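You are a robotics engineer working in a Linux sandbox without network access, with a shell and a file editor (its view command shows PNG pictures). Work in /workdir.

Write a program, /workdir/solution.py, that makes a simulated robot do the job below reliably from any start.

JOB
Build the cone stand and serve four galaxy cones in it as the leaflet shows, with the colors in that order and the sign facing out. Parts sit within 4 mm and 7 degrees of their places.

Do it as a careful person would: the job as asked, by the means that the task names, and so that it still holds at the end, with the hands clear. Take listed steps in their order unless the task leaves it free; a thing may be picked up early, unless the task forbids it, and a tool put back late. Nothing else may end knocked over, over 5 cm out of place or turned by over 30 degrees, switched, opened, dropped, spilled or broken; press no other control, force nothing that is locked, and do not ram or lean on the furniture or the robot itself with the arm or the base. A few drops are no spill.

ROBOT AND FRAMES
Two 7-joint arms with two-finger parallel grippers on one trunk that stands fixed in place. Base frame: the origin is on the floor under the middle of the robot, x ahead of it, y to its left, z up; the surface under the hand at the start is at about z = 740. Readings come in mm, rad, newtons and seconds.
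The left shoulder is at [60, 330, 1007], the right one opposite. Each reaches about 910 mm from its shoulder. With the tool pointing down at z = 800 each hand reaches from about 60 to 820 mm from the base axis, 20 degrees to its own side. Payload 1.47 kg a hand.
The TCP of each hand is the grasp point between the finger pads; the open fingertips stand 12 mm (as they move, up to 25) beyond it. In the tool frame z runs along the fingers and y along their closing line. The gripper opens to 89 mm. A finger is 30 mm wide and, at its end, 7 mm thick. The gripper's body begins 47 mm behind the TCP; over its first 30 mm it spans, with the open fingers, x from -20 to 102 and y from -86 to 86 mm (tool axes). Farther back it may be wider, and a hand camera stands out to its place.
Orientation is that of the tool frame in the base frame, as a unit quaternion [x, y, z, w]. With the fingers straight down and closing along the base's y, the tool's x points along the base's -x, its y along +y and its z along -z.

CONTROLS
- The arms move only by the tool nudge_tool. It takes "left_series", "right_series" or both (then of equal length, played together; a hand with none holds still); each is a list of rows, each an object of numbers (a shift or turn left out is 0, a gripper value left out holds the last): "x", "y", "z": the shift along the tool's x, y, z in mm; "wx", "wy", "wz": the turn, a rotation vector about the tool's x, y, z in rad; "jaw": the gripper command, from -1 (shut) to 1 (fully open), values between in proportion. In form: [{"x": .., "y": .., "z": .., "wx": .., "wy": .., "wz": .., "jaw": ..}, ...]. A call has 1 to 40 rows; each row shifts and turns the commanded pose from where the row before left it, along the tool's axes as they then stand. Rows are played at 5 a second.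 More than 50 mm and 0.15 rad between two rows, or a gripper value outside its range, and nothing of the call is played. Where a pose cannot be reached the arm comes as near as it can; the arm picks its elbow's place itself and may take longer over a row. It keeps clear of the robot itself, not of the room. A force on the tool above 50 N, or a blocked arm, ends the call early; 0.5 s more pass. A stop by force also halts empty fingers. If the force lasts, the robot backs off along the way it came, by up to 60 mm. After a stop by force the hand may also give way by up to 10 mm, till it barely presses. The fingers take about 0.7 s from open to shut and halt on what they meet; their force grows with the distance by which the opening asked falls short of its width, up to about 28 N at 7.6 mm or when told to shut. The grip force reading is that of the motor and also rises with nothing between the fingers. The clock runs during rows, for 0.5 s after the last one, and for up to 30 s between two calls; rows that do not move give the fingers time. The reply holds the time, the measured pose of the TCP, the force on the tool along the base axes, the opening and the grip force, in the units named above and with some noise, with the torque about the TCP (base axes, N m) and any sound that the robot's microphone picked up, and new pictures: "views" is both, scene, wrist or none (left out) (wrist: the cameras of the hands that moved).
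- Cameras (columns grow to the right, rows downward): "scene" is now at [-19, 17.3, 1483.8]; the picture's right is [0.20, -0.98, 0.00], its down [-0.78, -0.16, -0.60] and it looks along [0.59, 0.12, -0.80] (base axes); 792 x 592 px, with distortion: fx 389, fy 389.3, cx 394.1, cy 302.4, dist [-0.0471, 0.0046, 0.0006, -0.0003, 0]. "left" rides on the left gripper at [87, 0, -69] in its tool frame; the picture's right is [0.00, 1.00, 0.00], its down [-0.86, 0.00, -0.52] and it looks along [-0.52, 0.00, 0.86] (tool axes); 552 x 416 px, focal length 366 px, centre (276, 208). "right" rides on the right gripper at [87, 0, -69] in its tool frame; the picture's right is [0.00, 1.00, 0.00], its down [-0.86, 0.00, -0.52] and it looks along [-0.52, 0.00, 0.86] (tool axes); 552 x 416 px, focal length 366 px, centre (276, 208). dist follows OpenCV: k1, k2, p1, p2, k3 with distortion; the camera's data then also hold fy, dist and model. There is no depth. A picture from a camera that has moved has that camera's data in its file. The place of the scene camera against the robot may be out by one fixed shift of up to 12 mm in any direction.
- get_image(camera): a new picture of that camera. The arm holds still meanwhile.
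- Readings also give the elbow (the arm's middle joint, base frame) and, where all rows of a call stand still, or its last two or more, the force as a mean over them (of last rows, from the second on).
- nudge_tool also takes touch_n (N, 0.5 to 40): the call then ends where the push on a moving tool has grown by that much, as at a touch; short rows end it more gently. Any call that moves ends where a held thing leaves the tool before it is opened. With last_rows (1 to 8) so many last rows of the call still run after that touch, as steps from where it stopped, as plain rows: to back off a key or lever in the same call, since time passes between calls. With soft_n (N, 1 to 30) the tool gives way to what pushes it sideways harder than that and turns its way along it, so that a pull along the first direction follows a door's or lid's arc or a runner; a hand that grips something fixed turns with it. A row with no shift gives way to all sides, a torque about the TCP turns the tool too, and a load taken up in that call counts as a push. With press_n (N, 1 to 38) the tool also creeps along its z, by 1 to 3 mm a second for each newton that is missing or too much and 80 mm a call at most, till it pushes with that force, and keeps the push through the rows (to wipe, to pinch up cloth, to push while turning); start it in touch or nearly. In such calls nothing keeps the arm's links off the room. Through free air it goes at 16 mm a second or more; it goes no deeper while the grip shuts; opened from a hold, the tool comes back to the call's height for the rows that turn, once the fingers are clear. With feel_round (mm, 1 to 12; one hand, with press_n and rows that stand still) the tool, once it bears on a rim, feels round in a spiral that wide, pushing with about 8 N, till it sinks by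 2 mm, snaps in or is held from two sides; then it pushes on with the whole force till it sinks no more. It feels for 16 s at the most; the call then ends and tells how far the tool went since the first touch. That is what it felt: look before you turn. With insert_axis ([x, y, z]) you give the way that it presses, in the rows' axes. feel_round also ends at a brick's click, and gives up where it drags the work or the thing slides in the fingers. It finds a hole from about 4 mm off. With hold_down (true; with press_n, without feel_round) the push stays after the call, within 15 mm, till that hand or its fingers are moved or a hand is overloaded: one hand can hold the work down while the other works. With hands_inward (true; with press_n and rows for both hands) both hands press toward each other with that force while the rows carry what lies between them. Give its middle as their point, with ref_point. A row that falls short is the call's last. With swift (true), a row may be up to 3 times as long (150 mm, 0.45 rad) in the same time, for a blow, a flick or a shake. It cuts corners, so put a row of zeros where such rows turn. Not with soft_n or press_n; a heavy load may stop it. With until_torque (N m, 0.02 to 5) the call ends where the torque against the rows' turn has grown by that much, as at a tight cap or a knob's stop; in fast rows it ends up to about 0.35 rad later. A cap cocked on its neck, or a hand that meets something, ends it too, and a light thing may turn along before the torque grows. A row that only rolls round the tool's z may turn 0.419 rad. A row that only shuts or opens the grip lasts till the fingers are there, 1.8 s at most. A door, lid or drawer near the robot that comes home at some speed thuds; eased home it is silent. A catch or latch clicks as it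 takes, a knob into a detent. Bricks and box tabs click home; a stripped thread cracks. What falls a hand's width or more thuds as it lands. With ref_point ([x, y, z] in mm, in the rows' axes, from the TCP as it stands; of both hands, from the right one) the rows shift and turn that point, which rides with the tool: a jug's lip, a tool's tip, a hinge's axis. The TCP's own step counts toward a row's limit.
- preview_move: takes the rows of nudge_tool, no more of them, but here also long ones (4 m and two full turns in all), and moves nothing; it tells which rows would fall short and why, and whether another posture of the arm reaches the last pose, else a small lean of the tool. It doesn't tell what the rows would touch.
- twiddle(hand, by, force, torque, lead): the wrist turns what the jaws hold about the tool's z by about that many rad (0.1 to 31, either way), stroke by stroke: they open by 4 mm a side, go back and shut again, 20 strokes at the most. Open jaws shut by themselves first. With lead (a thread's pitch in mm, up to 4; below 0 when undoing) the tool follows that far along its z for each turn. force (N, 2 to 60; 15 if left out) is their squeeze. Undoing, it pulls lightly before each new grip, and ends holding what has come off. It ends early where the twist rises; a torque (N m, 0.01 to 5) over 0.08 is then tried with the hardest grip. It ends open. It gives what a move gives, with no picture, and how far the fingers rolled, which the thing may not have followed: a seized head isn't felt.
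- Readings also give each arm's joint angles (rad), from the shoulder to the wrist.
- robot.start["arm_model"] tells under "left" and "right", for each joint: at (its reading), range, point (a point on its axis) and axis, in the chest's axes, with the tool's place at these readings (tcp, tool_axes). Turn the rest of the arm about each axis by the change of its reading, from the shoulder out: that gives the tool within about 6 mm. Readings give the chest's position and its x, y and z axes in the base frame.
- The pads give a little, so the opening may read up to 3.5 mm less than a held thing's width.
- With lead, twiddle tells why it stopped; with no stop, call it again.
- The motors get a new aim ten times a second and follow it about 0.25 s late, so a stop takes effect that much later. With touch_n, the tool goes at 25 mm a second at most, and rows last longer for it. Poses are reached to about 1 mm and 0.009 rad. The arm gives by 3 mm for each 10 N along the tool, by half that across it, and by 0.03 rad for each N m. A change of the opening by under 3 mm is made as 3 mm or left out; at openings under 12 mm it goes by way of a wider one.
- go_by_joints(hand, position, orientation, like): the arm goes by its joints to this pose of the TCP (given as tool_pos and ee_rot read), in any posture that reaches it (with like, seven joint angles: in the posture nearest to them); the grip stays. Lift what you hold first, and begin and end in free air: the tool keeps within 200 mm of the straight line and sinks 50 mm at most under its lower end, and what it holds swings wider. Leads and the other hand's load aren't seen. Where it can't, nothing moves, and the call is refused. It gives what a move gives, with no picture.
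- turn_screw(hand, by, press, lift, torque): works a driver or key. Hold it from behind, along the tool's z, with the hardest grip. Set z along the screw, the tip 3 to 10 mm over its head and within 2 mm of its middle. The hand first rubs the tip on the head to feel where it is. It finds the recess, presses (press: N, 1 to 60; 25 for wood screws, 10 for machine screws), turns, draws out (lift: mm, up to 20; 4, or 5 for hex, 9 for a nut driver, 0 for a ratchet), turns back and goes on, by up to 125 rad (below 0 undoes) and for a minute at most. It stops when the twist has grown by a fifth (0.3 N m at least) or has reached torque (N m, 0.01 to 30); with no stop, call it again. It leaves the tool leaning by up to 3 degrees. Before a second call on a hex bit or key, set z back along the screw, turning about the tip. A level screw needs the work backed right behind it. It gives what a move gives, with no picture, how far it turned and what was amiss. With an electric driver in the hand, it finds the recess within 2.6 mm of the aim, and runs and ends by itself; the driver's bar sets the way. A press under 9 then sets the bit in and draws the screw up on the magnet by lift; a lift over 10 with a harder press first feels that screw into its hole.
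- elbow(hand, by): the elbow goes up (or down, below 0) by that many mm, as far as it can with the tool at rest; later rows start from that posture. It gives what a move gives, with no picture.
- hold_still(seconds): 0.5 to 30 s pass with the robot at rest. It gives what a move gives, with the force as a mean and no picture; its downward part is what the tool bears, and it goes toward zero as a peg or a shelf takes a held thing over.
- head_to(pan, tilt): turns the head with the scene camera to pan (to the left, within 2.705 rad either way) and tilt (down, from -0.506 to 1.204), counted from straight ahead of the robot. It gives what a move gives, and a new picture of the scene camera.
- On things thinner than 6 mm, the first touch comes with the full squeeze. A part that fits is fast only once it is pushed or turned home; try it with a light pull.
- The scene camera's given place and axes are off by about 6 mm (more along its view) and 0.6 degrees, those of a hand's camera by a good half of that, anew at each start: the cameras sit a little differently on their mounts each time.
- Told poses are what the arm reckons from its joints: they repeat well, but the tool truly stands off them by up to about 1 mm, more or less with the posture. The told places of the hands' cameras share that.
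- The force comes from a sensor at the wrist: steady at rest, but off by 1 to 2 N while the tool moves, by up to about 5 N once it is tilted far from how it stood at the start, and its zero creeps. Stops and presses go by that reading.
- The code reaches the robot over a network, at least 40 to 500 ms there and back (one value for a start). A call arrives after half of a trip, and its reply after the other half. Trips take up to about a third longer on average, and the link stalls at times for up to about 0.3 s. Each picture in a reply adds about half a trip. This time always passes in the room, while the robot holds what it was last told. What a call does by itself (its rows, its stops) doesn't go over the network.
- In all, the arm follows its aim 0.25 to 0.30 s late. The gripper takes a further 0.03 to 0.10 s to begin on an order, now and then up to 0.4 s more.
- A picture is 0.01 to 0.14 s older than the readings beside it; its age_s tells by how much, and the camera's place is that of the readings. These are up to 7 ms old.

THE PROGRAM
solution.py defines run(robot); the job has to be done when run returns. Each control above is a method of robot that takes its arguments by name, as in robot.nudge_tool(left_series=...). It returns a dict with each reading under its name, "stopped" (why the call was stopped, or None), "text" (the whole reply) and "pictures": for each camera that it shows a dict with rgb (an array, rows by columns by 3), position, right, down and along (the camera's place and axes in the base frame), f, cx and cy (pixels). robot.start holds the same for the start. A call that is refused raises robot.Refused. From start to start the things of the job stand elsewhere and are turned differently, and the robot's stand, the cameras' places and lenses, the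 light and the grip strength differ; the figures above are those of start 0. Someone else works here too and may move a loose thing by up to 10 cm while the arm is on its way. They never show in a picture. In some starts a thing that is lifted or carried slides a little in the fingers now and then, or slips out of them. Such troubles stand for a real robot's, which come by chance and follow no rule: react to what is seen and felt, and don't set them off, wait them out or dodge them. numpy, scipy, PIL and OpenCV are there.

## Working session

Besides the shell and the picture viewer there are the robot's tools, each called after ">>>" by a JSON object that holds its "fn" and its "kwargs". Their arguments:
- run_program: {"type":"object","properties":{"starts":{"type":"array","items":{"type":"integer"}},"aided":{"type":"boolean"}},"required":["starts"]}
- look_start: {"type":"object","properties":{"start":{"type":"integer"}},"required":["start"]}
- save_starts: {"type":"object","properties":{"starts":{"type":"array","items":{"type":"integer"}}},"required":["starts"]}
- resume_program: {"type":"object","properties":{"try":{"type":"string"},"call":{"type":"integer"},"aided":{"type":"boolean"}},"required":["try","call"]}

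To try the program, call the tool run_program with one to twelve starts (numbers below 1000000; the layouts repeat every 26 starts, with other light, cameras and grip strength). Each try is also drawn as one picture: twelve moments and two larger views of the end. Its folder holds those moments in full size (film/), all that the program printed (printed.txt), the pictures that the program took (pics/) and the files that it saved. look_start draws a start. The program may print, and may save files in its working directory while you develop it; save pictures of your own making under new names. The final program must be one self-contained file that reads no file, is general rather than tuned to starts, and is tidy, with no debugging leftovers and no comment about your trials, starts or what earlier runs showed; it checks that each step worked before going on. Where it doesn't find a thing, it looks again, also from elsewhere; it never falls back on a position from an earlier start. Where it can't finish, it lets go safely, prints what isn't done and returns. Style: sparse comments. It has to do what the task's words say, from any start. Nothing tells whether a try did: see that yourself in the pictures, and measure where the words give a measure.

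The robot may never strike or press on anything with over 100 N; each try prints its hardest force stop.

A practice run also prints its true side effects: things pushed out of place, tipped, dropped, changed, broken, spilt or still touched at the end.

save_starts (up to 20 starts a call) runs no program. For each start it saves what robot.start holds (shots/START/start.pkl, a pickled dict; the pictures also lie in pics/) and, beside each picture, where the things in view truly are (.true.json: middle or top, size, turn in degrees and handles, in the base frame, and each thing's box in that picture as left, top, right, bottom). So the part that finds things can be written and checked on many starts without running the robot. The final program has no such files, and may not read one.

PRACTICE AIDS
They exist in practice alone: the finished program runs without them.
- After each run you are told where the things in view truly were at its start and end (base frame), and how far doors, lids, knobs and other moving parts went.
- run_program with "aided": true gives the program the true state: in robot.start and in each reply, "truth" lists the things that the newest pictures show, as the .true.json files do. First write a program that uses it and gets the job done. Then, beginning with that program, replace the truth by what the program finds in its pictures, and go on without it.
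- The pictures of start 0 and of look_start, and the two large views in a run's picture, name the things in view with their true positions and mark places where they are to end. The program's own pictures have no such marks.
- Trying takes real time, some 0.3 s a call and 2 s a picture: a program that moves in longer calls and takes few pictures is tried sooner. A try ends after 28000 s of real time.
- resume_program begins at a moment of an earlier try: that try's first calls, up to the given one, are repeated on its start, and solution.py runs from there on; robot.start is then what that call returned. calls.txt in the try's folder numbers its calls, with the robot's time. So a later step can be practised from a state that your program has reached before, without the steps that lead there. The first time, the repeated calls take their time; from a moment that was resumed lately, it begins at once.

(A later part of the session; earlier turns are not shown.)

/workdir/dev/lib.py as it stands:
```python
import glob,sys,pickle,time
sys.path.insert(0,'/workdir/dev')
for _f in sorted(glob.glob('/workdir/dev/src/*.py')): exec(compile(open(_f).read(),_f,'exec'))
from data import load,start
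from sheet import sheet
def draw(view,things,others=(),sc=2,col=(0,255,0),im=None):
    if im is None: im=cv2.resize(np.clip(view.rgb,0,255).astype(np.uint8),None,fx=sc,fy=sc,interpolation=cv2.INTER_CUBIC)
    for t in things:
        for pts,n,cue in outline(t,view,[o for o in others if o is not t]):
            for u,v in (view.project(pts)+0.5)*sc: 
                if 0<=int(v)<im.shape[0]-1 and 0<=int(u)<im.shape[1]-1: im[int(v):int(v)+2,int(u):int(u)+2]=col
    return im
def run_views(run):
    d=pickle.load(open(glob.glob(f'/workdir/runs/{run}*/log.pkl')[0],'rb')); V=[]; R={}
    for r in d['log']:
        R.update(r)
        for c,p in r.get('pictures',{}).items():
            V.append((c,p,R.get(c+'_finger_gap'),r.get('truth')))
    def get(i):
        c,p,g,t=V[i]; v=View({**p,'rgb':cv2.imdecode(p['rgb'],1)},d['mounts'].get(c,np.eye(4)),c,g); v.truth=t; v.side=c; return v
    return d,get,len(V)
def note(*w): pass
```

```bash
cd /workdir/dev; export OMP_NUM_THREADS=1 OPENBLAS_NUM_THREADS=1; ls ../runs/048_start285/; cat ../runs/048_start285/printed.txt | head -30; grep -n -v "check\|seek" ../runs/048_start285/notes.txt | cut -c1-220 | head -90
```

```text
calls.txt
film
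film.png
log.pkl
notes.txt
pics
printed.txt
solution.py
The job is not finished: no hand can get at the sign.
Not in place: sign 1, pillar 1, pillar 2, rail 1, cone 1, cone 2, cone 3, cone 4, ball 1, ball 2, ball 3, ball 4, wafer 1, wafer 2, wafer 3, wafer 4
20:[73 p21 146s] leaflet ['blue', 'pink', 'black', 'purple'] 0.60
21:[73 p21 146s] step 
23:[88 p24 208s] shove sign@[848, -63, 770]^[-0.01, 0.01, -1.0] 33.21 [1.0, -0.3, 0.0] 60 False
24:[98 p25 242s] step 
33:[108 p28 259s] tumble sign [857.2, -64.3, 772.0] d[1.6, -1.2, 0.1] 9.5deg 0.98 err[1.2, 0.7, -0.0] tilt8.7/11
34:[108 p28 259s] tumble sign [799.5, -18.8, 748.1] d[-0.0, -19.3, -6.9] 1.5deg 0.52 err?
35:[108 p28 259s] tumble sign [837.1, 124.4, 788.9] d[106.5, 4.7, 44.9] 18.4deg 0.50 err?
37:[108 p28 259s] step 
39:[119 p31 303s] shove sign@[857, -64, 772]^[0.18, 0.0, 0.98] 36.56 [0.5, -0.9, 0.0] 80 False
40:[128 p32 337s] step 
45:[138 p35 353s] tumble sign [871.9, -75.7, 772.5] d[5.6, 16.5, -12.3] 7.9deg 0.99 err[0.9, 1.3, 0.5] tilt10.0/11
46:[138 p35 353s] tumble sign [669.3, -7.6, 779.7] d[17.9, 15.4, 27.0] 128.3deg 0.56 err?
47:[138 p35 353s] tumble sign [709.8, -151.9, 774.5] d[-11.0, 13.4, 30.6] 55.4deg 0.18 err?
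49:[138 p35 353s] tumble wafer [721.1, -102.9, 783.6] d[-0.3, 0.2, -22.6] 0.9deg 0.95 err[1.1, 1.1, 0.6] tilt0.5/0
50:[138 p35 353s] tumble wafer [792.7, -106.1, 783.2] d[-0.3, -1.2, -21.2] 0.9deg 0.88 err?
51:[138 p35 353s] tumble wafer [757.1, -103.8, 783.2] d[0.1, 0.8, -22.4] 1.7deg 0.96 err[1.1, 1.2, 0.2] tilt0.7/0
71:[152 p39 405s] tumble wafer [684.9, -101.6, 782.0] d[0.0, 0.1, 0.0] 0.1deg 0.96 err[0.9, 0.4, -1.0] tilt0.3/0
72:[152 p39 405s] tumble wafer [792.4, -106.2, 782.2] d[0.0, 0.0, -0.0] 0.0deg 0.94 err?
73:[152 p39 405s] tumble wafer [720.8, -102.8, 782.2] d[-0.0, 0.1, -0.0] 0.2deg 0.94 err[0.8, 1.2, -0.8] tilt0.2/0
78:[152 p39 405s] step 
80:[163 p42 444s] shove sign@[873, -76, 772]^[0.18, -0.01, 0.98] 38.74 [0.5, -0.9, 0.0] 80 False
81:[172 p43 474s] step 
87:[182 p46 489s] tumble sign [887.8, -89.4, 772.7] d[3.5, 20.2, 0.4] 9.3deg 0.98 err[0.8, 0.6, 0.7] tilt9.7/11
88:[182 p46 489s] tumble sign [681.4, -7.9, 766.5] d[20.1, 19.8, 12.2] 65.6deg 0.51 err?
89:[182 p46 489s] tumble sign [717.2, -155.8, 749.8] d[-6.7, 8.9, 5.8] 174.5deg 0.17 err?
91:[182 p46 489s] tumble wafer [807.4, -116.5, 783.3] d[-1.0, 0.1, -0.0] 1.7deg 0.93 err?
92:[182 p46 489s] tumble wafer [700.7, -115.2, 804.4] d[0.6, -7.4, -2.6] 15.0deg 0.85 err[1.7, -7.2, 21.4] tilt15.5/0
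93:[182 p46 489s] tumble wafer [771.5, -112.5, 783.2] d[-0.3, -0.3, -20.8] 2.3deg 0.95 err[0.5, 1.5, 0.2] tilt0.6/0
113:[205 p52 565s] tumble wafer [735.6, -110.0, 783.6] d[-0.0, 0.1, 0.0] 0.1deg 0.89 err[0.6, 1.0, 0.6] tilt0.6/0
114:[205 p52 565s] tumble wafer [699.7, -107.1, 783.3] d[-0.0, 0.1, 0.0] 0.2deg 0.89 err[0.7, 0.9, 0.3] tilt0.6/0
115:[205 p52 565s] tumble wafer [807.0, -116.2, 783.4] d[-0.0, 0.0, -0.0] 0.1deg 0.88 err?
119:[205 p52 565s] step 
120:[215 p55 613s] shove sign@[888, -90, 773]^[0.17, -0.01, 0.99] 32.52 [0.3, -1.0, 0.0] 160 False
121:[223 p56 636s] step 
128:[233 p59 654s] tumble sign [890.8, -68.5, 771.3] d[-4.2, 1.2, -0.3] 9.8deg 0.92 err[0.8, 0.5, -0.7] tilt9.7/11
129:[233 p59 654s] tumble sign [901.6, -63.7, 753.7] d[-9.7, 1.5, 9.3] 173.4deg 0.63 err[11.6, 5.3, -18.3] tilt82.0/11
131:[233 p59 654s] tumble wafer [703.1, -94.3, 782.6] d[-0.0, -0.1, -0.0] 0.2deg 0.94 err[0.1, 0.7, -0.4] tilt1.0/0
132:[233 p59 654s] tumble wafer [739.6, -96.3, 782.6] d[0.3, -0.8, -0.6] 1.7deg 0.96 err[0.6, -0.3, -0.4] tilt1.6/0
133:[233 p59 654s] tumble wafer [811.7, -99.2, 783.7] d[0.2, -0.2, -0.2] 0.4deg 0.88 err?
136:[233 p59 654s] step 
138:[244 p62 701s] shove sign@[891, -69, 773]^[0.15, -0.01, 0.99] 33.30 [0.3, -1.0, 0.0] 160 False
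139:[253 p63 736s] step 
145:[263 p66 752s] tumble sign [925.6, -79.6, 752.6] d[0.7, -2.2, 8.6] 20.9deg 0.98 err[0.6, 0.4, 0.6] tilt110.9/110
146:[263 p66 752s] tumble sign [925.6, -79.6, 752.6] d[20.4, 12.0, -31.0] 110.5deg 0.98 err[0.6, 0.4, 0.6] tilt110.9/110
147:[263 p66 752s] tumble sign [711.1, -156.3, 741.5] d[-11.1, 0.0, -2.0] 173.7deg 0.27 err?
149:[263 p66 752s] step 
150:[273 p69 784s] shove sign@[926, -79, 752]^[0.94, -0.06, -0.35] 61.51 [0.3, 1.0, 0.0] 30 False
151:[282 p70 807s] step 
155:[293 p73 825s] tumble sign [927.6, -67.8, 752.2] d[1.3, -0.9, 8.2] 19.4deg 0.99 err[0.6, 1.2, 0.2] tilt110.3/110
156:[293 p73 825s] tumble sign [908.5, -43.7, 770.4] d[3.9, 7.6, -13.4] 46.4deg 0.63 err?
157:[293 p73 825s] tumble sign [827.3, -7.7, 752.1] d[-14.8, -1.1, -2.5] 8.0deg 0.56 err?
159:[293 p73 825s] tumble wafer [749.1, -97.6, 782.8] d[0.1, 1.1, 0.1] 1.7deg 0.97 err[1.1, 2.4, -0.2] tilt1.8/0
160:[293 p73 825s] tumble wafer [820.8, -103.0, 783.1] d[0.0, -0.2, 0.0] 0.3deg 0.97 err?
161:[293 p73 825s] tumble wafer [809.4, -40.0, 754.7] d[-0.0, 0.0, 0.1] 0.0deg 0.94 err[1.4, 1.0, 2.7] tilt90.1/92
163:[293 p73 825s] step 
164:cpu 296
```

View /workdir/runs/048_start285/film.png

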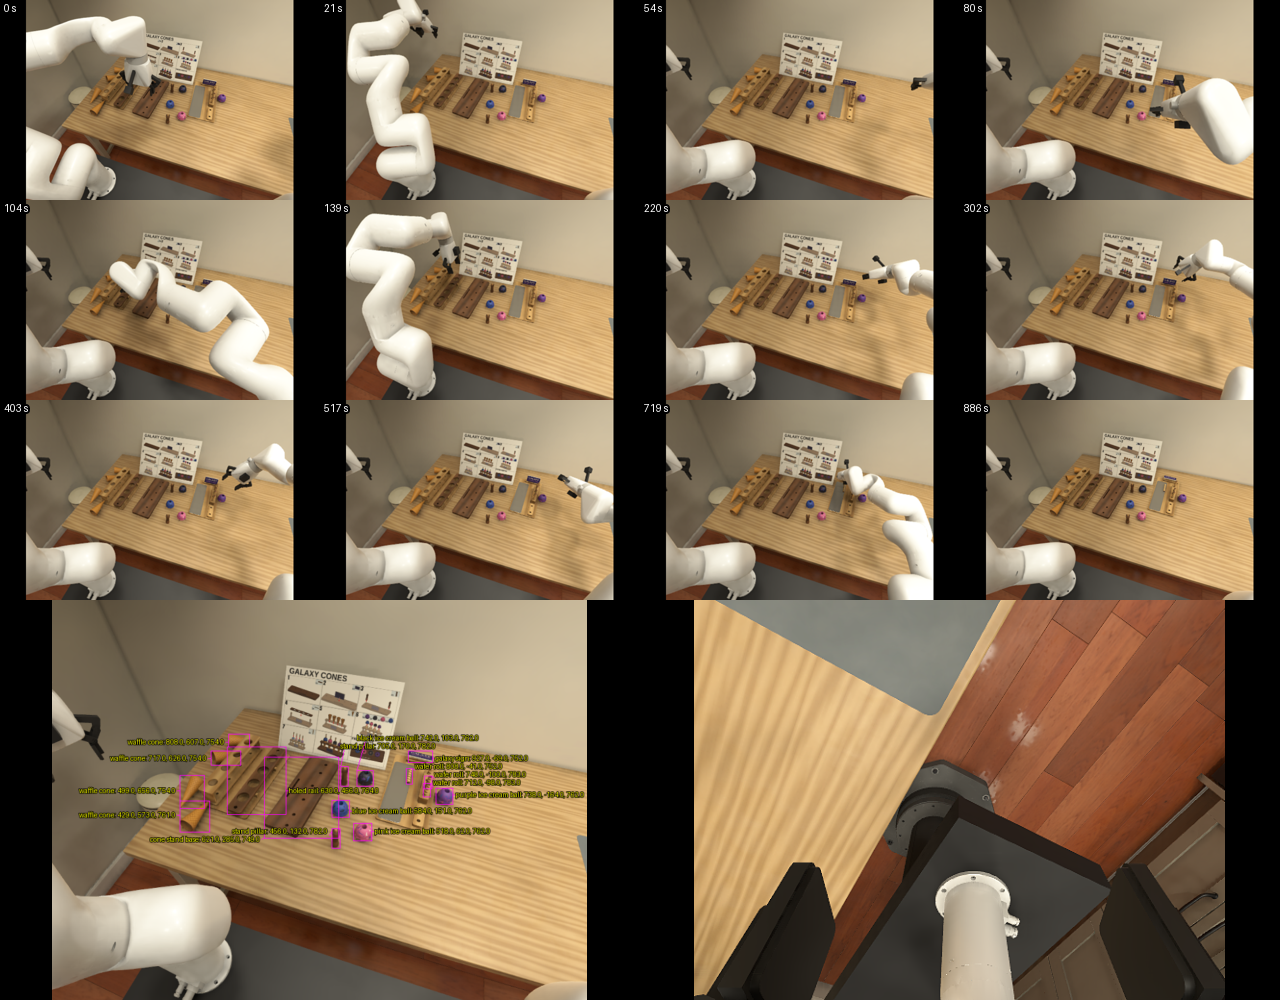

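```bash
cd /workdir/dev; export OMP_NUM_THREADS=1 OPENBLAS_NUM_THREADS=1; sed -n 1,32p ../runs/048_start285/notes.txt | cut -c1-200; cat src/f_grips.py; ls -d ../runs/*start25 ../runs/*start51 ../runs/*start233
```

```text
[73 p21 146s] check leaflet [820.6, 256.7, 740.0] d[-3.4, -3.3, 0.0] 0.0deg 0.85
[73 p21 146s] seek rail@[630, 458, 764] 0.00 9.41 0.89
[73 p21 146s] seek cone board@[634, 508, 740] 0.00 6.25 0.87
[73 p21 146s] seek topping board@[702, -49, 740] 0.00 3.73 0.85
[73 p21 146s] seek sign@[848, -64, 770]^[-0.01, -0.01, -1.0] 0.00 2.52 0.74
[73 p21 146s] seek wafer@[740, -97, 783] 0.00 3.60 0.91
[73 p21 146s] seek wafer@[775, -97, 782] 0.00 3.60 0.90
[73 p21 146s] seek wafer@[668, -97, 783] 0.00 2.88 0.87
[73 p21 146s] seek wafer@[703, -97, 783] 0.00 3.05 0.85
[73 p21 146s] seek ball@[738, -160, 762] 0.00 4.00 0.96
[73 p21 146s] seek ball@[519, 63, 762] 0.00 6.85 0.82
[73 p21 146s] seek ball@[585, 152, 762] 0.00 11.72 0.73
[73 p21 146s] seek ball@[742, 105, 762] 0.00 9.18 0.66
[73 p21 146s] seek cone@[432, 575, 756]^[-0.99, 0.04, 0.17] 0.00 2.05 0.94
[73 p21 146s] seek cone@[500, 657, 756]^[0.97, -0.02, 0.23] 0.00 2.85 0.88
[73 p21 146s] seek cone@[808, 611, 755]^[-0.42, 0.88, 0.21] 0.00 3.90 0.88
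[73 p21 146s] seek cone@[717, 629, 754]^[-0.77, 0.61, 0.2] 0.00 3.42 0.88
[73 p21 146s] seek pillar@[458, 132, 783] 0.00 5.28 0.80
[73 p21 146s] seek pillar@[706, 172, 782] 0.00 11.25 0.57
[73 p21 146s] leaflet ['blue', 'pink', 'black', 'purple'] 0.60
[73 p21 146s] step 
[88 p24 208s] check leaflet [818.4, 255.2, 740.0] d[-2.1, -1.5, -0.0] 0.0deg 0.80
[88 p24 208s] shove sign@[848, -63, 770]^[-0.01, 0.01, -1.0] 33.21 [1.0, -0.3, 0.0] 60 False
[98 p25 242s] step 
[108 p28 259s] check leaflet [820.8, 257.2, 740.0] d[2.3, 2.0, 0.0] 0.0deg 0.72
[108 p28 259s] check topping board [706.7, -48.2, 740.0] d[4.9, 0.6, 0.0] 0.0deg 0.94
[108 p28 259s] check wafer [743.7, -96.3, 783.0] d[4.9, 0.1, -0.1] 1.0deg 0.94 err[0.7, 1.7, 0.0] tilt1.0/0
[108 p28 259s] check wafer [778.8, -96.6, 783.0] d[4.2, -0.4, 1.5] 0.9deg 0.94 err?
[108 p28 259s] check wafer [671.4, -97.1, 782.5] d[3.8, -0.1, -0.1] 2.1deg 0.94 err[0.4, 0.9, -0.5] tilt0.8/0
[108 p28 259s] check wafer [707.7, -96.5, 783.0] d[4.3, 0.1, 0.4] 1.1deg 0.98 err[0.7, 1.5, -0.0] tilt0.4/0
[108 p28 259s] check purple ball [737.6, -159.7, 762.7] d[0.3, 0.3, 1.8] 1.6deg 0.94 err[0.6, 1.3, 0.7] tilt1.3/0
[108 p28 259s] check black ball [741.8, 103.7, 764.5] d[0.0, -1.4, 1.8] 0.5deg 0.85 err[-0.2, 0.7, 2.5] tilt3.1/0
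# ---------------------------------------------------------------- grips

LEAST_PLAY, HOVER = 6.0, 24.0
LOOKS = (100.0, 45.0)
# By how much the fingers pinch the things that the full squeeze would break.
PINCH = {"cone": 4.2, "wafer": 2.5}
# How far a part goes into its seat.
DEPTH = {"sign": 10, "pillar": 9, "rail": 9, "cone": 86, "ball": 9, "wafer": 26}


def pinches(contacts, pitches, depths, best_pitch, offsets=(0,), sides=(np.eye(4),), skews=(0,)):
    """Poses of the fingertips in a thing's frame, with their costs. The fingers come down its z axis, pitched about
    their closing line, and pass a contact (x, z, cost) by a depth."""
    slants = [(turn("x", skew) @ turn("y", -pitch) @ turn("x", 180), abs(pitch - best_pitch) / 30 + abs(skew) / 11)
              for skew in skews for pitch in pitches]
    return [(side @ shift(x, 0, z) @ slant @ shift(offset, 0, depth),
             cost + extra + (depths[0] - depth) / 5 + abs(offset) / 8) for side, (x, z, cost), (slant, extra), depth, offset
            in itertools.product(sides, contacts, slants, depths, offsets)]


class Grips:
    """The ways to hold a kind of thing: the tool's pose in the thing's frame, the width held and a cost. Slight grips
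    serve only to bring a thing nearer. spins are the turns that leave the thing as it is, and play is how much wider
    the fingers open to take it."""

    def __init__(self, kind, play, spin, firm, slight=()):
        thing, rows = Thing(kind, np.eye(4)), []
        skin = np.vstack([solid.skin(1.5) for solid in thing.model.solids])
        for i, (tip, cost) in enumerate([*firm, *slight]):
            x, y, z = carry(inverse(tip), skin).T
            held = np.flatnonzero((np.abs(x) < 15) & (np.abs(z + 20) < 18.5))
            if len(held) < 3:
                continue
            ends = held[[y[held].argmin(), y[held].argmax()]]
            width = np.ptp(y[ends])
            T = tip @ shift(0, y[ends].mean(), -fingertip(width))
            if i >= len(firm) and kind not in FLAT:
                # Pads that end short of the thickest place may squeeze the thing out.
                cost += (180 - angle(*skin[ends, :2])) / 4
            if cost < 32 and thing.gap(carry(T, hand_skin(width + 5))).min() > 0:
                rows.append((T, width, cost, i < len(firm)))
        self.T, self.width, self.cost, self.firm = map(np.array, zip(*rows))
        self.play, self.spins = play, turn("z", np.arange(0, 360, spin))


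def by_faces(sides):
    return pinches([(0, 15, 0), (-26, 15, 1), (26, 15, 1)], range(-60, 61, 15), (21, 15, 9), 0, sides=sides)


GRIPS = {
    "sign": Grips("sign", 42, 360, by_faces(turn("z", [0, 180])),
                  by_faces(turn("z", [0, 180]) @ turn("x", 180))
                  + pinches([(28, 0, 3)], (0, -10, -20, -30), (2, 0, -2, -4, -6), -15,
                            sides=(turn("x", [[90], [-90]]) @ turn("z", [0, 180])).reshape(-1, 4, 4))),
    "pillar": Grips("pillar", 20, 10, pinches([(0, 27, 0)], range(-60, 91, 15), (21, 16, 11, 6), 0),
                    pinches([(0, 27, 3), (0, 0, 3)], range(30, 151, 15), (7, 3, -1, -5), 90, (0, -9, 9))),
    "rail": Grips("rail", 16, 180, pinches([(0, 0, 0)], range(-30, 31, 15), (9, 2), 0),
                  pinches([(x, 0, abs(x) / 30) for x in range(-136, 137, 34)], range(-45, 46, 15), (9, 2, -2, -6), 0,
                          skews=(0, -8, 8))),
    "cone": Grips("cone", 14, 5, pinches([(0, 53, 0)], range(-135, 136, 15), (16, 11, 6), 0),
                  pinches([(0, z, 4) for z in range(54, -22, -15)], [*range(-150, -59, 10), *range(60, 151, 10)],
                          (5, 2, -1, -4), 0, (0, -9, 9), skews=(0, -11, 11))),
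    "ball": Grips("ball", 16, 5, pinches([(0, -11, 0)], range(-60, 91, 10), (7,), 20, (0, 9)),
                  pinches([(0, -8, 3)], range(35, 61, 5), range(4, -9, -3), 20, (0, 6, 11))
                  + pinches([(0, -8, 0)], range(100, 281, 10), (7,), 0)),
    "wafer": Grips("wafer", 18, 5, pinches([(0, 25, 0)], range(-60, 91, 15), (20, 15, 10, 3.5), 0),
                   pinches([(0, z, 3) for z in (40, 30, 15, 0)], range(30, 151, 15), (3.5, 0, -4, -9, -14), 90)),
    "cone board": Grips("cone board", 20, 360, pinches([(0, 65, 0), (-74, 65, 1), (74, 65, 1)], (-20, 0, 20), (11,), 0,
                                                       sides=turn("z", [0, 180]))),
}


def takings(part):
    """The turns under which a grip can be taken, and how far each moves the part before it is held: rods have two
    ends, and the sign tips in its holder."""
    spins = GRIPS[part.kind].spins
    if part.kind in TWO_ENDED:
        spins = np.concatenate([spins, turn("x", 180) @ spins])
    if part.kind == "sign" and part.axis[2] > 0.94:
        leans = np.arange(-22, 23, 2)
        return shift(z=-22) @ turn("x", leans) @ shift(z=22), 48 * np.abs(np.sin(np.radians(leans)))
    return spins, np.zeros(len(spins))


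def laid(kind):
    """The poses in which a thing may be let go over the origin, with their costs. A cone tips over from its tip, and
    the sign can stand on an end."""
    tilts = {"cone": [(78.3, 0), (62, 15), (45, 30)], "pillar": [(0, 0), (90, 0)], "wafer": [(90, 0), (0, 15)],
             "ball": [(0, 0), (42, 2), (110, 6)], "sign": [(0, 0), (90, 1), (-90, 1)]}
    ways = [(turn("z", azimuth) @ turn("y", tilt), cost) for tilt, cost in tilts.get(kind, [(0, 0)])
            for azimuth in range(0, 360, 45 if tilt or kind in FLAT else 360)]
    return [(moved(T, UP * (TABLE - carry(T, MODELS[kind].skin)[:, 2].min())), cost) for T, cost in ways]


def strain(arm, T):
    """A cost for stretching the arm to each pose."""
    spare = arm.spare(T)
    return np.where((spare > 0) & (T[..., 2, 2] < 0.1), 6 / (2 + np.abs(spare) / 4), np.inf)


def cramp(room):
    """A cost for having so little room round the hand."""
    return np.where(room > 0.7, np.maximum(10 - room, 0) ** 2 / 14, np.inf)


def over_table(poses, gaps):
    """How far the hand stays above the table, for rows of poses with one opening to a row."""
    corners = np.swapaxes(hand_skin(gaps)[:, HAND_CORNERS], 1, 2)
    return (poses[..., 2, :3] @ corners - SKIN_MARGIN[HAND_CORNERS]).min(-1) + poses[..., 2, 3] - TABLE


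def awkwardness(arm, poses, widths, play, things, rise=0.0):
    """A cost for having the hand at each pose, coming or going along its fingers, and holding its width at that
    rise above it. Infinite where that can't be done."""
    widths = np.broadcast_to(widths, len(poses))
    cost = np.maximum(strain(arm, poses), strain(arm, moved(poses, UP * rise)))
    room = np.where(cost < np.inf, np.minimum(over_table(poses[:, None], widths + play)[:, 0], 10), 0)
    checks = ([(widths + play, back, 0) for back in (0, 20, *LOOKS)]
              + [(widths, 0, up) for up in (0, *np.arange(rise, 10, -35))])
    for gaps, back, up in checks:
        live = room > 0.7
        if live.any():
            at = moved(poses[live], UP * up) @ shift(z=-back)
            room[live] = np.minimum(room[live], hand_room(at, gaps[live], things, 10))
    cost += cramp(room)
    T = poses[cost < np.inf]
    if len(T):
        q, reached = arm.solve(np.concatenate([T, T @ shift(z=-LOOKS[0]), moved(T, UP * max(rise, 20))]))
        links = np.where(reached, arm.room(q, things), 0).reshape(3, -1).min(0)
        ease = np.maximum(15 - links, 0) / 5 + 0.12 * (q[:len(T), [2, 4, 6]] ** 2).sum(1)
        # A straight wrist may turn over.
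        ease += 2 * np.exp(-(q[:, 5] / 0.3) ** 2).reshape(3, -1).max(0)
        cost[cost < np.inf] += np.where(links > 0, ease, np.inf)
    return cost


def putting(arm, kind, goal, hold, width, things, rise):
    """The tool's poses that put a held thing at a goal, best first, and their costs."""
    spins = GRIPS[kind].spins
    poses = goal @ spins[::1 + len(spins) // 37] @ hold
    cost = awkwardness(arm, poses, width, 8, things, rise)
    order = np.argsort(cost)[:np.sum(cost < np.inf)]
    return poses[order], cost[order]


def way_out(arm, T, part, width, things):
    """Two poses that take a gripped part from where it rests up into free air, or None."""
    upright = abs(part.axis[2]) > 0.94
    if upright:
        firsts = [part.axis * np.sign(part.axis[2]) * (DEPTH[part.kind] + 6)]
    else:
        firsts = [UP * 12] + [d for length in (15, 30, 50) for d in ring(length, 4, 12)]
    inward = unit((arm.shoulder - T[:3, 3]) * [1, 1, 0])
    points = carry(part.T, part.model.shell)
    least = np.minimum(clearance(points, things), 3) - 1.2
    for first, second in itertools.product(firsts, (UP * 50, UP * 50 + inward * 15, UP * 45 + inward * 40)):
        offsets = np.vstack([np.linspace(0 * first, first, 8)[1:], np.linspace(first, first + second, 14)[1:]])
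        poses = moved(T, offsets)
        if (arm.spare(poses).min() > -1 and (clearance(points + offsets[7 * upright:, None], things) > least).all()
                and hand_room(poses, width, things).min() > 0.3):
            return poses[[6, -1]]
    return None


Taking = collections.namedtuple("Taking", "cost arm part hold width spin play")


def best_taking(arms, part, things, seat=None, limit=np.inf):
    """A good way to take a part and, if a seat is given, to put it there. None if there is none below the limit."""
    grips, (spins, sway), best = GRIPS[part.kind], takings(part), None
    plays = LEAST_PLAY + 2 * sway
    usable = grips.firm | (seat is None)
    holds, widths = grips.T[usable], grips.width[usable]
    poses = part.T @ spins @ holds[:, None]
    low = cramp(np.vstack([over_table(poses[i:i + 300], widths[i:i + 300] + LEAST_PLAY)
                           for i in range(0, len(poses), 300)]))
    for arm in sorted(arms, key=lambda arm: np.linalg.norm(arm.shoulder - part.p)):
        own = grips.cost[usable, None] + np.maximum(sway / 1.7, 1.6 * sway - 15) + arm.doubts(poses)
        bounds, seating = own + low + strain(arm, poses), {}
        order = np.argsort(bounds, axis=None)[:min(np.sum(bounds < np.inf), 12000)]
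        for batch in np.split(order, range(150, len(order), 150)):
            grip, spin = np.unravel_index(batch[bounds.flat[batch] < limit - 2.5], bounds.shape)
            if not len(grip):
                break
            cost = own[grip, spin] + awkwardness(arm, poses[grip, spin], widths[grip], plays[spin], things)
            for _ in range(30):
                i = cost.argmin()
                g, held = grip[i], part.at(part.T @ spins[spin[i]])
                if cost[i] >= limit:
                    break
                if seat is not None and g not in seating:
                    ways = putting(arm, part.kind, seat, holds[g], widths[g], things, DEPTH[part.kind] + HOVER)
                    seating[g] = ways[1].min(initial=np.inf)
                total = cost[i] + seating.get(g, 0)
                if total >= limit:
                    cost[grip == g] = np.inf
                elif way_out(arm, held.T @ holds[g], held, widths[g], things) is not None:
                    best, limit = Taking(total, arm, part, holds[g], widths[g], spins[spin[i]], plays[spin[i]]), total
                cost[i] = np.inf
    return best


Shove = collections.namedtuple("Shove", "cost arm start way length pressed")


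def shoves(arm, part, things, top):
    """Ways to move a part to more room with shut fingers: from behind or, if it is flat, pressing on it."""
    points = carry(part.T, part.model.skin)
    low, high = points[:, 2].min(), points[:, 2].max()
    points = points[::1 + len(points) // 300]
    least = np.minimum(clearance(points, things), 3) - 2
    on_board = any(thing.gap(points).min() < 3 for thing in things if thing.kind.endswith("board"))
    leans = np.vstack([[0, 0], grid(range(0, 360, 45), (25, 45, 60, 75))])
    slants = (turn("z", leans[:, :1]) @ turn("y", leans[:, 1:]) @ turn("z", -leans[:, :1])
              @ turn("z", range(0, 360, 90)) @ turn("x", 180)).reshape(-1, 4, 4)
    tips = moved(slants, np.abs(slants[:, 2, :2]) @ [[0, 0, 15.5], [0, 0, 7]]) @ shift(z=-fingertip(0))

    def unease(by):
        footprint = (points + by) * [1, 1, 0] + UP * (TABLE + 4)
        room = min(thing.gap(footprint).min() for thing in things)
        brink = np.minimum(footprint - top.min(0), top.max(0) - footprint)[:, :2].min()
        return (np.maximum([35 - room, 80 - brink, np.linalg.norm(part.p + by - arm.shoulder) - 740], 0) / [2, 3, 8]).sum()

    for azimuth, pressed in itertools.product(range(0, 360, 15), (False, True)[:1 + (part.kind in FLAT and high < low + 35)]):
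        middle = shift(*part.p[:2]) @ turn("z", azimuth)
        way, local, gap = middle[:3, 0], carry(inverse(middle), points), 0 if pressed else 10
        clear = (clearance(points + np.arange(5, 161, 5)[:, None, None] * way, things) > least).all(1)
        farthest = 5 * np.cumprod(clear).sum()
        if farthest < 20:
            continue
        spots = [(0, 0, high + 3)] if pressed else [
            (local[np.abs(local[:, 1] - aside) < 16, 0].min() - 21, aside, z)
            for aside in (0, *np.percentile(local[:, 1], [20, 80])) for z in (low + 2.5, (low + high) / 2)]
        poses = np.concatenate([middle @ shift(*spot) @ tips for spot in spots])
        cost = np.repeat([20 * on_board if pressed else abs(aside) / 6 + (z - low) / 5 for _, aside, z in spots], len(tips))
        cost = cost + 6 * poses[:, 2, 2] + awkwardness(arm, poses, 0, 0, [*things, part])
        for length in range(10 - gap, farthest + 1, 10):
            poses, cost = poses[cost < np.inf], cost[cost < np.inf]
            if not len(poses):
                break
            there = cost + awkwardness(arm, moved(poses, (length + gap) * way), 0, 0, things)
            cost[there == np.inf] = np.inf
            if length >= 20 and there.min() < np.inf:
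                yield Shove(there.min() + length / 30 + unease(length * way), arm, poses[there.argmin()], way,
                            length + gap, pressed)


def viewpoints(arm, target, things, reach, count, tilts=(0, 20, 40)):
    """Tool poses from which the camera sees a thing well, as unlike each other as may be."""
    ways = grid(np.arange(0, 360, 45), tilts, np.arange(0, 360, 45))
    cameras = (pose(p=target.p) @ turn("z", ways[:, 0]) @ turn("y", -ways[:, 1]) @ turn("x", 180)
               @ turn("z", ways[:, 2]) @ shift(0, 0.08 * reach, -reach))
    T = cameras @ inverse(CAMERA)
    cost = awkwardness(arm, T, OPEN, 0, things) + ways[:, 1] / 40
    points, others = carry(target.T, target.model.core[:16]), [thing for thing in things if thing is not target]
    good = np.flatnonzero(cost < 4)
    if not len(good):
        return []
    T, eyes = T[good], cameras[good, :3, 3]
    rays = points[:, None] + unit(eyes[:, None] - points)[:, :, None] * np.arange(12, 150, 5.0)[:, None]
    cost, chosen = cost[good] + 8 * (clearance(rays, others, 2.0) < 0).any(2).mean(1), []
    if target.kind == "sign":
        cost += 8 * unit(eyes - target.p) @ target.T[:3, 1]
    if target.kind in ("pillar", "wafer"):
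        cost -= 6 * np.sin(np.radians(angle(eyes - target.p, target.axis)))
    for _ in range(count):
        unlike = [np.minimum(angle(T[:, :3, 0], other[:3, 0]) / 35, 2.5) * (target.kind == "base")
                  + np.minimum(angle((other @ CAMERA)[:3, 3] - target.p, eyes - target.p), 35) / 10 for other in chosen]
        chosen.append(T[(cost - np.min(unlike or [0], 0)).argmin()])
    return chosen
../runs/009_start25
../runs/035_start51
../runs/043_start233
```

```bash
cd /workdir/dev; cat src/e_arm.py; sed -n 135,220p src/d_search.py
```

```text
# ---------------------------------------------------------------- the arms

class Linkage:
    """One arm's kinematics."""

    STRETCH, WRIST_BACK, WRIST_SIDE = 647.5, 247.0, 76.0

    def __init__(self, start, side):
        model, chest = start["arm_model"][side], pose(np.transpose(start["chest axes"]), start["chest position"])
        self.zero, self.low, self.high = np.array(model["at"]), *(np.array(model["range"]).T + [[0.06], [-0.06]])
        self.low[3], self.low[5], self.high[5], self.high[6] = 0.5, -0.9, 2.3, 2.6
        self.points, self.axes = carry(chest, model["point"]), unit(model["axis"]) @ chest[:3, :3].T
        self.tool = chest @ pose(Rotation.from_matrix(np.transpose(model["tool_axes"])).as_matrix(), model["tcp"])
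        self.cross = np.array([np.cross(np.eye(3), axis) for axis in self.axes])
        self.shoulder, self.failed_grips = np.r_[self.points[0, :2], self.points[1, 2]], []
        self.other_arm = Box((-200, 160), sorted(np.sign(self.shoulder[1]) * np.array([-200, -700])), (0, 1400))

    def doubts(self, T):
        """A cost for poses like those in which a grip has failed."""
        return sum(5 * np.exp(-(np.linalg.norm((T - failed) * [50, 50, 50, 1], axis=(-2, -1)) / 25) ** 2)
                   for failed in self.failed_grips)

    def forward(self, q):
        """The tool's poses, and a point on and the direction of each joint's axis."""
        d = (np.atleast_2d(q) - self.zero)[:, :, None, None]
        turns = np.eye(3) + np.sin(d) * self.cross + (1 - np.cos(d)) * (self.cross @ self.cross)
        R, t, points, axes = np.tile(np.eye(3), (len(d), 1, 1)), 0, [], []
        for j in range(7):
            points.append(R @ self.points[j] + t)
            axes.append(R @ self.axes[j])
            R = R @ turns[:, j]
            t = points[-1] - R @ self.points[j]
        return pose(R, t) @ self.tool, np.stack(points, 1), np.stack(axes, 1)

    def spare(self, T):
        """How much farther the arm could stretch at these poses."""
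        z = T[..., :3, 2]
        d = T[..., :3, 3] - self.WRIST_BACK * z - self.shoulder
        along = (d * z).sum(-1)
        return self.STRETCH - np.hypot(along, np.linalg.norm(d - along[..., None] * z, axis=-1) - self.WRIST_SIDE)

    def solve(self, T, seed=None):
        """Joint angles for the poses with the elbow up, and whether they reach them."""
        T = T.reshape(-1, 4, 4)
        if seed is None:
            q = np.tile([0, 0.3, 0, 1.4, 0, 1.2, 0], (len(T), 1))
            q[:, 0] = np.radians(heading(T[:, :3, 3] - self.WRIST_BACK * T[:, :3, 2] - self.shoulder))
            q[:, 0] *= np.sign(self.axes[0, 2])
        else:
            q = np.array(np.broadcast_to(seed, (len(T), 7)))
        for i in range(24):
            now, points, axes = self.forward(q)
            if i == 0:
                x = T[:, :3, 0]
                q[:, 6] += np.arctan2((np.cross(now[:, :3, 0], x) * axes[:, 6]).sum(1), (now[:, :3, 0] * x).sum(1))
                continue
            spin = Rotation.from_matrix(T[:, :3, :3] @ np.swapaxes(now[:, :3, :3], 1, 2)).as_rotvec()
            miss = np.c_[T[:, :3, 3] - now[:, :3, 3], 250 * spin]
            size = np.linalg.norm(miss, axis=1)
            Jt = np.concatenate([np.cross(axes, now[:, None, :3, 3] - points), 250 * axes], 2)
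            J = np.swapaxes(Jt, 1, 2)
            ease = -q * [0, 0, 0.3, 0, 0.05, 0, 0] * (i < 15)
            wanted = miss * np.minimum(1, 120 / (size[:, None] + 1e-9)) - (J @ ease[..., None])[..., 0]
            damping = np.eye(6) * (20 + 15 * size[:, None, None])
            q = q + ease + (Jt @ np.linalg.solve(J @ Jt + damping, wanted[..., None]))[..., 0]
            q[:, :6] = np.clip(q[:, :6], self.low[:6], self.high[:6])
        q[:, 6] = (q[:, 6] + np.pi) % (2 * np.pi) - np.pi
        return q, (size < 1.0) & (np.abs(q[:, 6]) < self.high[6])

    def balls(self, q):
        """Centres and radii of balls that fill the arm from the gripper to the elbow."""
        T, points, axes = self.forward(q)
        tool, z, hinge = T[:, :3, 3], T[:, :3, 2], axes[:, 5]
        neck = tool - self.WRIST_BACK * z
        wrist = points[:, 5] - hinge * ((points[:, 5] - neck) * hinge).sum(1)[:, None]
        elbow = points[:, 3] - axes[:, 3] * ((points[:, 3] - points[:, 2]) * axes[:, 3]).sum(1)[:, None]
        forearm = axes[:, 4] * np.sign((axes[:, 4] * (elbow - wrist)).sum(1))[:, None]
        balls = ([(tool - back * z, 41) for back in (175, 215, 255)] + [((neck + wrist) / 2, 43)]
                 + [(wrist + side * hinge, 43) for side in (-28, 28)] + [(wrist + 50 * forearm + 22 * hinge, 48)]
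                 + [(wrist + along * forearm, 52) for along in range(100, 301, 50)] + [(elbow, 70)])
        return np.stack([centre for centre, _ in balls], 1), np.array([radius for _, radius in balls])

    def room(self, q, things):
        centres, radii = self.balls(q)
        return (np.minimum(clearance(centres, things, 90.0), self.other_arm.gap(centres)) - radii).min(1)


def between(A, B, step=10.0, degrees=5.0):
    """Poses along the straight way from A to B, without A."""
    d = Rotation.from_matrix(A[:3, :3].T @ B[:3, :3]).as_rotvec()
    count = int(max(1, np.ceil(distance(A, B) / step), np.ceil(np.degrees(np.linalg.norm(d)) / degrees)))
    t = np.arange(1, count + 1)[:, None] / count
    return pose(A[:3, :3] @ Rotation.from_rotvec(d * t).as_matrix(), A[:3, 3] + (B - A)[:3, 3] * t)


# Ways into free air, the likeliest first: the level that hand and load rise to, and how far they go in and aside.
DETOURS = sorted(itertools.product((855, 900, 970, 1040, 1100, 0), (0, 70, 140), (0, -50, 50)),
                 key=lambda way: abs(way[0] - 855) / 60 + way[1] / 40 + abs(way[2]) / 12)


class Arm(Linkage):
    def __init__(self, robot, side, readings):
        super().__init__(robot.start, side)
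        self.robot, self.side, self.readings = robot, side, readings
        self.mount, self.asked = np.eye(4), OPEN
        self.load = self.load_view = self.source = None

    def read(self, name):
        return np.array(self.readings[f"{self.side}_{name}"], float)

    @property
    def T(self):
        return pose(Rotation.from_quat(self.read("ee_rot")).as_matrix(), self.read("tool_pos"))

    @property
    def q(self):
        return self.read("joint angles")

    @property
    def gap(self):
        return float(self.read("finger_gap"))

    @property
    def wound(self):
        """Whether the arm has turned over at the shoulder or the wrist."""
        return abs(self.q[2]) > 1.5 or (abs(self.q[4]) > 1.5 and self.q[5] < -0.1)

    def call(self, control, **arguments):
        """Runs a control and returns why it was stopped, if it was."""
        try:
            reply = getattr(self.robot, control)(**arguments)
        except self.robot.Refused as refusal:
            raise Trouble(f"{control} was refused: {refusal}")
        before = self.gap
        self.readings.update(reply)
        if self.load and self.gap < self.asked + 0.8:
            lost, self.load = self.load, None
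            raise Trouble(f"the {lost} is no longer in the {self.side} hand")
        if self.load and self.gap < before - 1.5:
            self.call("hold_still", seconds=0.7)
        return reply["stopped"]

    def play(self, rows, **options):
        for i in range(0, len(rows), 40):
            stopped = self.call("nudge_tool", **{f"{self.side}_series": rows[i:i + 40]}, **options)
            if stopped:
                return stopped

    def follow(self, poses, **options):
        steps = [untwist(inverse(a) @ b) for a, b in zip([self.T, *poses], poses)]
        return self.play([dict(zip(("x", "y", "z", "wx", "wy", "wz"), step.tolist())) for step in steps], **options)

    def slide(self, T, step=10.0, **options):
        return self.follow(between(self.T, T, step, min(step / 2, 7)), **options)

    def reach(self, T, step=10.0, rough=False, **options):
        """A straight move that ends within a fraction of a millimetre, unless it may be rough."""
        for _ in range(1 if rough else 3):
            if distance(self.T, T) < 0.35 and np.linalg.norm(untwist(inverse(self.T) @ T)[3:]) < 0.005:
                break
            stopped = self.slide(T, step, **options)
            if stopped and distance(self.T, T) < 2:
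                break
            if stopped:
                raise Trouble(f"the {self.side} hand was stopped: {stopped}")
        if distance(self.T, T) > (8 if rough else 2.5):
            raise Trouble(f"the {self.side} hand fell short by {distance(self.T, T):.0f} mm")

    @property
    def carried(self):
        """The load at its place in the room."""
        return self.load.at(self.T @ self.load.T)

    def open_to(self, gap):
        self.asked = gap
        self.play([{"jaw": float(np.clip(2 * gap / OPEN - 1, -1, 1))}, {}, {}])

    def nip(self, width, pinch):
        """Closes on something fragile with a short stroke, to an opening that is less than its width by the pinch."""
        for _ in range(2):
            self.open_to(width + 1.8)
            self.open_to(width - pinch)
            if self.gap - self.asked > 0.4 * pinch:
                break
            width = self.gap + 0.5

    def look(self):
        self.call("hold_still", seconds=0.5)
        return View(self.robot.get_image(camera=self.side)["pictures"][self.side], self.mount, self.side, self.gap)

    def path_room(self, q, things):
        """The room round the hand, the arm and the load at each of these postures."""
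        T = self.forward(q)[0]
        room = np.minimum(hand_room(T, self.gap, things), self.room(q, things) + 10)
        if self.load:
            room = np.minimum(room, clearance(carry(T @ self.load.T, self.load.model.shell), things).min(1))
        return room

    def exits(self, q):
        """Postures along straight ways from a posture into free air: upward, and as far inward as the reach needs."""
        T, tried = self.forward(q)[0][0], []
        points = np.vstack([hand_skin(self.gap)] + ([carry(self.load.T, self.load.model.shell)] if self.load else []))
        low, inward = carry(T, points)[:, 2].min(), unit((self.shoulder - T[:3, 3]) * [1, 1, 0])
        for level, pull, aside in DETOURS:
            highs = moved(T, UP * max(0, level - low) + np.cross(UP, inward) * aside
                          + np.outer(np.arange(pull, pull + 200, 10), inward))
            high = highs[np.argmax(self.spare(highs) > min(self.spare(T), 15) - 1)]
            if all(distance(high, other) > 15 for other in tried):
                tried.append(high)
                yield np.vstack([q, self.solve(between(T, high), q)[0]])

    def route(self, start, goal, things, margin):
        """Postures along a clear way up, across and down from one posture to another, or None."""
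        ends = np.array([start, goal])
        T, rooms = self.forward(ends)[0], self.path_room(ends, things)

        def clear(path):
            needed = (rooms[:, None] + distance(self.forward(path)[0], T[:, None]) / 10).min(0) - 2
            return (self.path_room(path, things) >= np.minimum(needed, margin)).all()

        exits, found = [filter(clear, self.exits(q)) for q in ends], ([], [])
        for end in (0, 1) * 14:
            for way in itertools.islice(exits[end], 1):
                found[end].append(way)
                for up, down in itertools.product(*[[way] if i == end else found[i] for i in (0, 1)]):
                    across = np.linspace(up[-1], down[-1], 2 + int(np.abs(down[-1] - up[-1]) @ [30, 30, 24, 24, 12, 12, 6]))
                    if clear(across):
                        return np.vstack([up, across[1:], down[-2::-1]])
        return None

    def travel(self, choices, things):
        """Takes the hand to the first of some poses to which there is a clear way, slowly if that way is narrow."""
        start = self.solve(self.T)[0][0] if self.wound else self.q
        for (margin, step), T in itertools.product([(14, 36), (6, 12)], np.reshape(choices, (-1, 4, 4))):
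            goal, reached = self.solve(T)
            path = self.route(start, goal[0], things, margin) if reached[0] else None
            if path is not None:
                break
        else:
            raise NoWay(f"there is no clear way for the {self.side} hand")
        poses = self.forward(path)[0]
        poses, rows = [*(poses @ inverse(poses[0]) @ self.T)[1:-1], T], [self.T]
        for here, after in zip(poses, [*poses[1:], None]):
            if after is None or len(between(rows[-1], after, step, 7.5)) > 1:
                rows.extend(between(rows[-1], here, step, 7.5))
        stopped = self.follow(rows[1:])
        if stopped:
            raise Trouble(f"the {self.side} hand was stopped: {stopped}")
        sag = self.balls(goal)[0][0, -1, 2] - self.balls(self.q)[0][0, -1, 2]
        if sag > 25:
            self.call("elbow", hand=self.side, by=float(sag))
        if distance(self.T, T) > 3:
            self.reach(T)

    def unwind(self, T, things):
        """Goes as near to a high pose as a wound arm can, and from there into the usual posture."""
        with contextlib.suppress(Trouble):
            self.travel(T, things)
        if distance(self.T, T) < 150:
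            with contextlib.suppress(Trouble):
                self.swing(T)

    def swing(self, T):
        """Goes by the joints to a pose high above the table, in the usual posture."""
        self.call("go_by_joints", hand=self.side, position=T[:3, 3].tolist(), like=self.solve(T)[0][0].tolist(),
                  orientation=Rotation.from_matrix(T[:3, :3]).as_quat().tolist())
            shown[shown] = ~view.hidden(points[shown], others)
        seen.append(view.pick(view.cue(cue) if cue else view.tints, uv)[shown])
    return np.concatenate(seen)


def read_sign(sign, views, others):
    """The sign's pose turned so that its bright word is high up on its front. A face that doesn't show may be that."""
    def boldness(way):
        facing = [view for view in views if angle(view.T[:3, 3] - way.p, -way.T[:3, 1]) < 70]
        upper, lower = [tints_on(way, grid(range(-36, 37, 3), [-3], up * np.array([9, 12, 15])), facing, others)
                        for up in (1, -1)]
        return upper[:, 2].mean() - lower[:, 2].mean() if min(len(upper), len(lower)) > 30 else 0.4

    return max([sign, *(sign.at(sign.T @ turn(axis, 180)) for axis in "xyz")], key=boldness)


def settled(thing, others):
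    """A lying thing moved up or down a little, so that it rests on what is under it."""
    points, lifts = carry(thing.T, thing.model.skin), np.arange(-4, 4.1, 0.25)
    lowest = points[points[:, 2] < points[:, 2].min() + 1]
    clear = clearance(lowest + lifts[:, None, None] * UP, others, 2.0).min(1) > 0
    return thing.at(moved(thing.T, UP * lifts[clear.argmax()])) if clear[-1] and not clear[0] else thing


def rests(thing, others):
    """Whether a thing could stay as it is: borne round its middle, and not sunk into anything."""
    points = carry(thing.T, thing.model.skin)
    gaps = clearance(points, others, 8.0)
    borne = (points[gaps < 6] - thing.p) @ ring(1, 0, 8).T
    return np.mean(gaps < -3) < 0.1 and borne.max(0, initial=-np.inf).min() > -8


def close_to(thing, views):
    return [view for view in views if distance(view.T, thing.T) < 520]


def rate(guess, views, others, spread, riders=(), reaches=(10, 6, 4, 3, 2)):
    """Fits a guess. Returns the thing and a score from 0 to 1 for its edges and colour, or None if too little shows."""
    thing, share, count = fit(guess, views, spread, others, reaches, riders)
    if count < 40:
        return guess, None
    if np.mean(clearance(carry(thing.T, thing.model.core), others, 2.0) < 0) > 0.5:
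        return guess, 0.0
    if abs(thing.axis[2]) < 0.7:
        thing = settled(thing, others)
    # A sheen can take the colour from a wooden plate, whose holes tell it well enough.
    if thing.model.cue != "any" and not (thing.kind in ("base", "rail") and share > 0.8 and count > 250):
        inside = tints_on(thing, thing.model.core, views, others, thing.model.cue) > 0
        if thing.kind == "cone":
            inside |= tints_on(thing, thing.model.core, views, others, "dark") > 5.5
        share *= min(1, (inside.sum() + 1) / (0.7 * len(inside) + 1))
    if thing.kind == "wafer" and abs(thing.axis[2]) < 0.7:
        share *= min(1, 3 * striping(thing.T[None], views, [view.free for view in views])[0])
    return read_sign(thing, views, others) if thing.kind == "sign" else thing, share


def tumble(guess, views, others):
    """Like rate, but from many starts, for a part that may lie any way on or against something."""
    kind, random = guess.kind, np.random.default_rng(0)
    near = sorted((view for view in views if outline(guess, view, others)), key=lambda view: distance(view.T, guess.T))[:4]
    if len(near) < 2:
        return guess, None
    lean = 90 if kind == "ball" else np.degrees(12 / guess.model.radius)
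    scatter = np.r_[[1 if kind == "ball" else 7] * 3, 20 if kind in FLAT else lean, lean, lean * (kind in FLAT)]
    spread, best = np.r_[8, 8, 8, np.clip(scatter[3:], 1e-3, 20)], (guess, 0)
    for size in np.tile([0.5, 1, 1, 2], 20):
        d = random.normal(size=6) * scatter * size
        tried = rate(guess.at(best[0].T @ twist(np.r_[d[:3], np.radians(d[3:])])), near, others, spread)
        if carry(tried[0].T, guess.model.shell)[:, 2].min() > TABLE - 5:
            best = max(best, tried, key=score_of)
    found, score = rate(guess.at(guess.alike(best[0].T)), views, others, spread / 4)
    note("tumble", guess, found, score)
    return found, score - 0.03 if score and score > 0.7 else None


def score_of(rated):
    return rated[1] or 0.0


def name_colours(tints):
    """Gives each tint the name of a ball's colour, none twice. Also returns how far off they are in all."""
    misses = np.linalg.norm(np.array(tints)[:, None, :2] - list(COLOURS.values()), axis=2)
    rows, columns = linear_sum_assignment(misses)
    return [list(COLOURS)[column] for column in columns], misses[rows, columns].sum()
```

```bash
cd /workdir/dev; export OMP_NUM_THREADS=1 OPENBLAS_NUM_THREADS=1; cat t_ev.py; cat job0.py; cat t_replay.py | head -50; ls ../runs/048_start285/pics | head -70 | tr '\n' ' '
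```

```text
from lib import *
d,get,n=run_views(sys.argv[1]); ims=[]; lab=[]
for a in sys.argv[2:]:
    i=int(a); v=get(i); im=None
    for w,pi,kind,T0,T1,oth in d['ev']:
        if pi==i: im=draw(v,[Thing(kind,T1)],[Thing(*o) for o in oth] if w=='renew' else [],im=im,col=(0,255,0) if w=='weigh' else (0,255,255))
    ims.append(im if im is not None else v.rgb.astype(np.uint8)); lab.append(a)
sheet(ims,'/tmp/a.png',4 if len(ims)>6 else 3,0.72 if len(ims)>6 else 0.9,lab)
from lib import *
import types
exec(open('/workdir/dev/h.py').read().split('def _f(x)')[0])
def job_at(run,call):
    d=pickle.load(open(glob.glob(f'/workdir/runs/{run}*/log.pkl')[0],'rb'))
    s=dict(start(0)); R={}
    for r in d['log']:
        if r['n']<=call: R.update(r)
    s.update({k:v for k,v in R.items() if k!='pictures'})
    J=Job(types.SimpleNamespace(start=s,Refused=KeyError)); load_state(J,d['ck'][call]); return J,d
"""replays the survey's first stocktaking on the pictures of runs: t_replay.py RUNDIRPREFIX..."""
from lib import *
import types,multiprocessing as mp
def survey(name):
    d,get,n=run_views(name); V=[get(i) for i in range(22)]; J=Job(types.SimpleNamespace(start=start(0),Refused=KeyError)); L=[]
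    Job.seek.__globals__['note']=lambda *w:L.append(w); scene,V=V[0],V[1:]
    J.top=table_top(V[:13]); J.things=search("leaflet",[scene]+V[:13],[],1,J.top[J.top[:,0]>600]); b=search("base",V[:13],J.things,1,J.top)[0]
    J.things.append(max((rate(g,V,J.things,spread_of(g)) for g in (b,b.at(b.T@FLIP))),key=score_of)[0])
    return J,V,L,list({(t['name'],tuple(t['centre'])):t for r in d['log'][:76] for t in r.get('truth',[])}.values())
def one(name):
    t0=time.time(); J,V,L,T=survey(name); J.account(V,1); out=f'{name} {time.time()-t0:.0f}s miss{J.missing()} maybe{[t.kind for t in J.maybe if t.kind in J.missing()]}'; last=None
    for w in L:
        if w[0]!='seek' or w[1] not in J.things: continue
        t=w[1]; nm={'cone':'waffle','ball':f'{t.colour} ice','base':'stand base'}.get(t.kind,t.kind)
        e=min([np.linalg.norm(t.p-x['centre']) for x in T if nm in x['name']],default=0)
        if w[-1]<0.7 or (e>3.5 and t.kind!='wafer'): out+=f' {t.kind}{w[-1]*100:.0f}'+(f'!{e:.0f}' if e>3.5 and t.kind!='wafer' else '')
    return out
if __name__=='__main__':
    names=[f.split('/')[-2] for a in sys.argv[1:] for f in sorted(glob.glob(f'/workdir/runs/{a}*/log.pkl'))]
    for o in mp.Pool(2).imap(one,names): print(o,flush=True)
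000_left.json 000_left.png 000_right.json 000_right.png 000_scene.json 000_scene.png 004_scene.json 004_scene.png 009_left.json 009_left.png 012_left.json 012_left.png 016_left.json 016_left.png 020_left.json 020_left.png 023_left.json 023_left.png 027_left.json 027_left.png 031_left.json 031_left.png 037_right.json 037_right.png 041_right.json 041_right.png 045_right.json 045_right.png 048_right.json 048_right.png 052_right.json 052_right.png 057_right.json 057_right.png 062_right.json 062_right.png 067_right.json 067_right.png 071_right.json 071_right.png 075_right.json 075_right.png 082_left.json 082_left.png 086_left.json 086_left.png 090_left.json 090_left.png 093_left.json 093_left.png 105_right.json 105_right.png 108_right.json 108_right.png 112_right.json 112_right.png 124_right.json 124_right.png 129_right.json 129_right.png 132_right.json 132_right.png 135_right.json 135_right.png 140_right.json 140_right.png 144_right.json 144_right.png 148_right.json 148_right.png 
```

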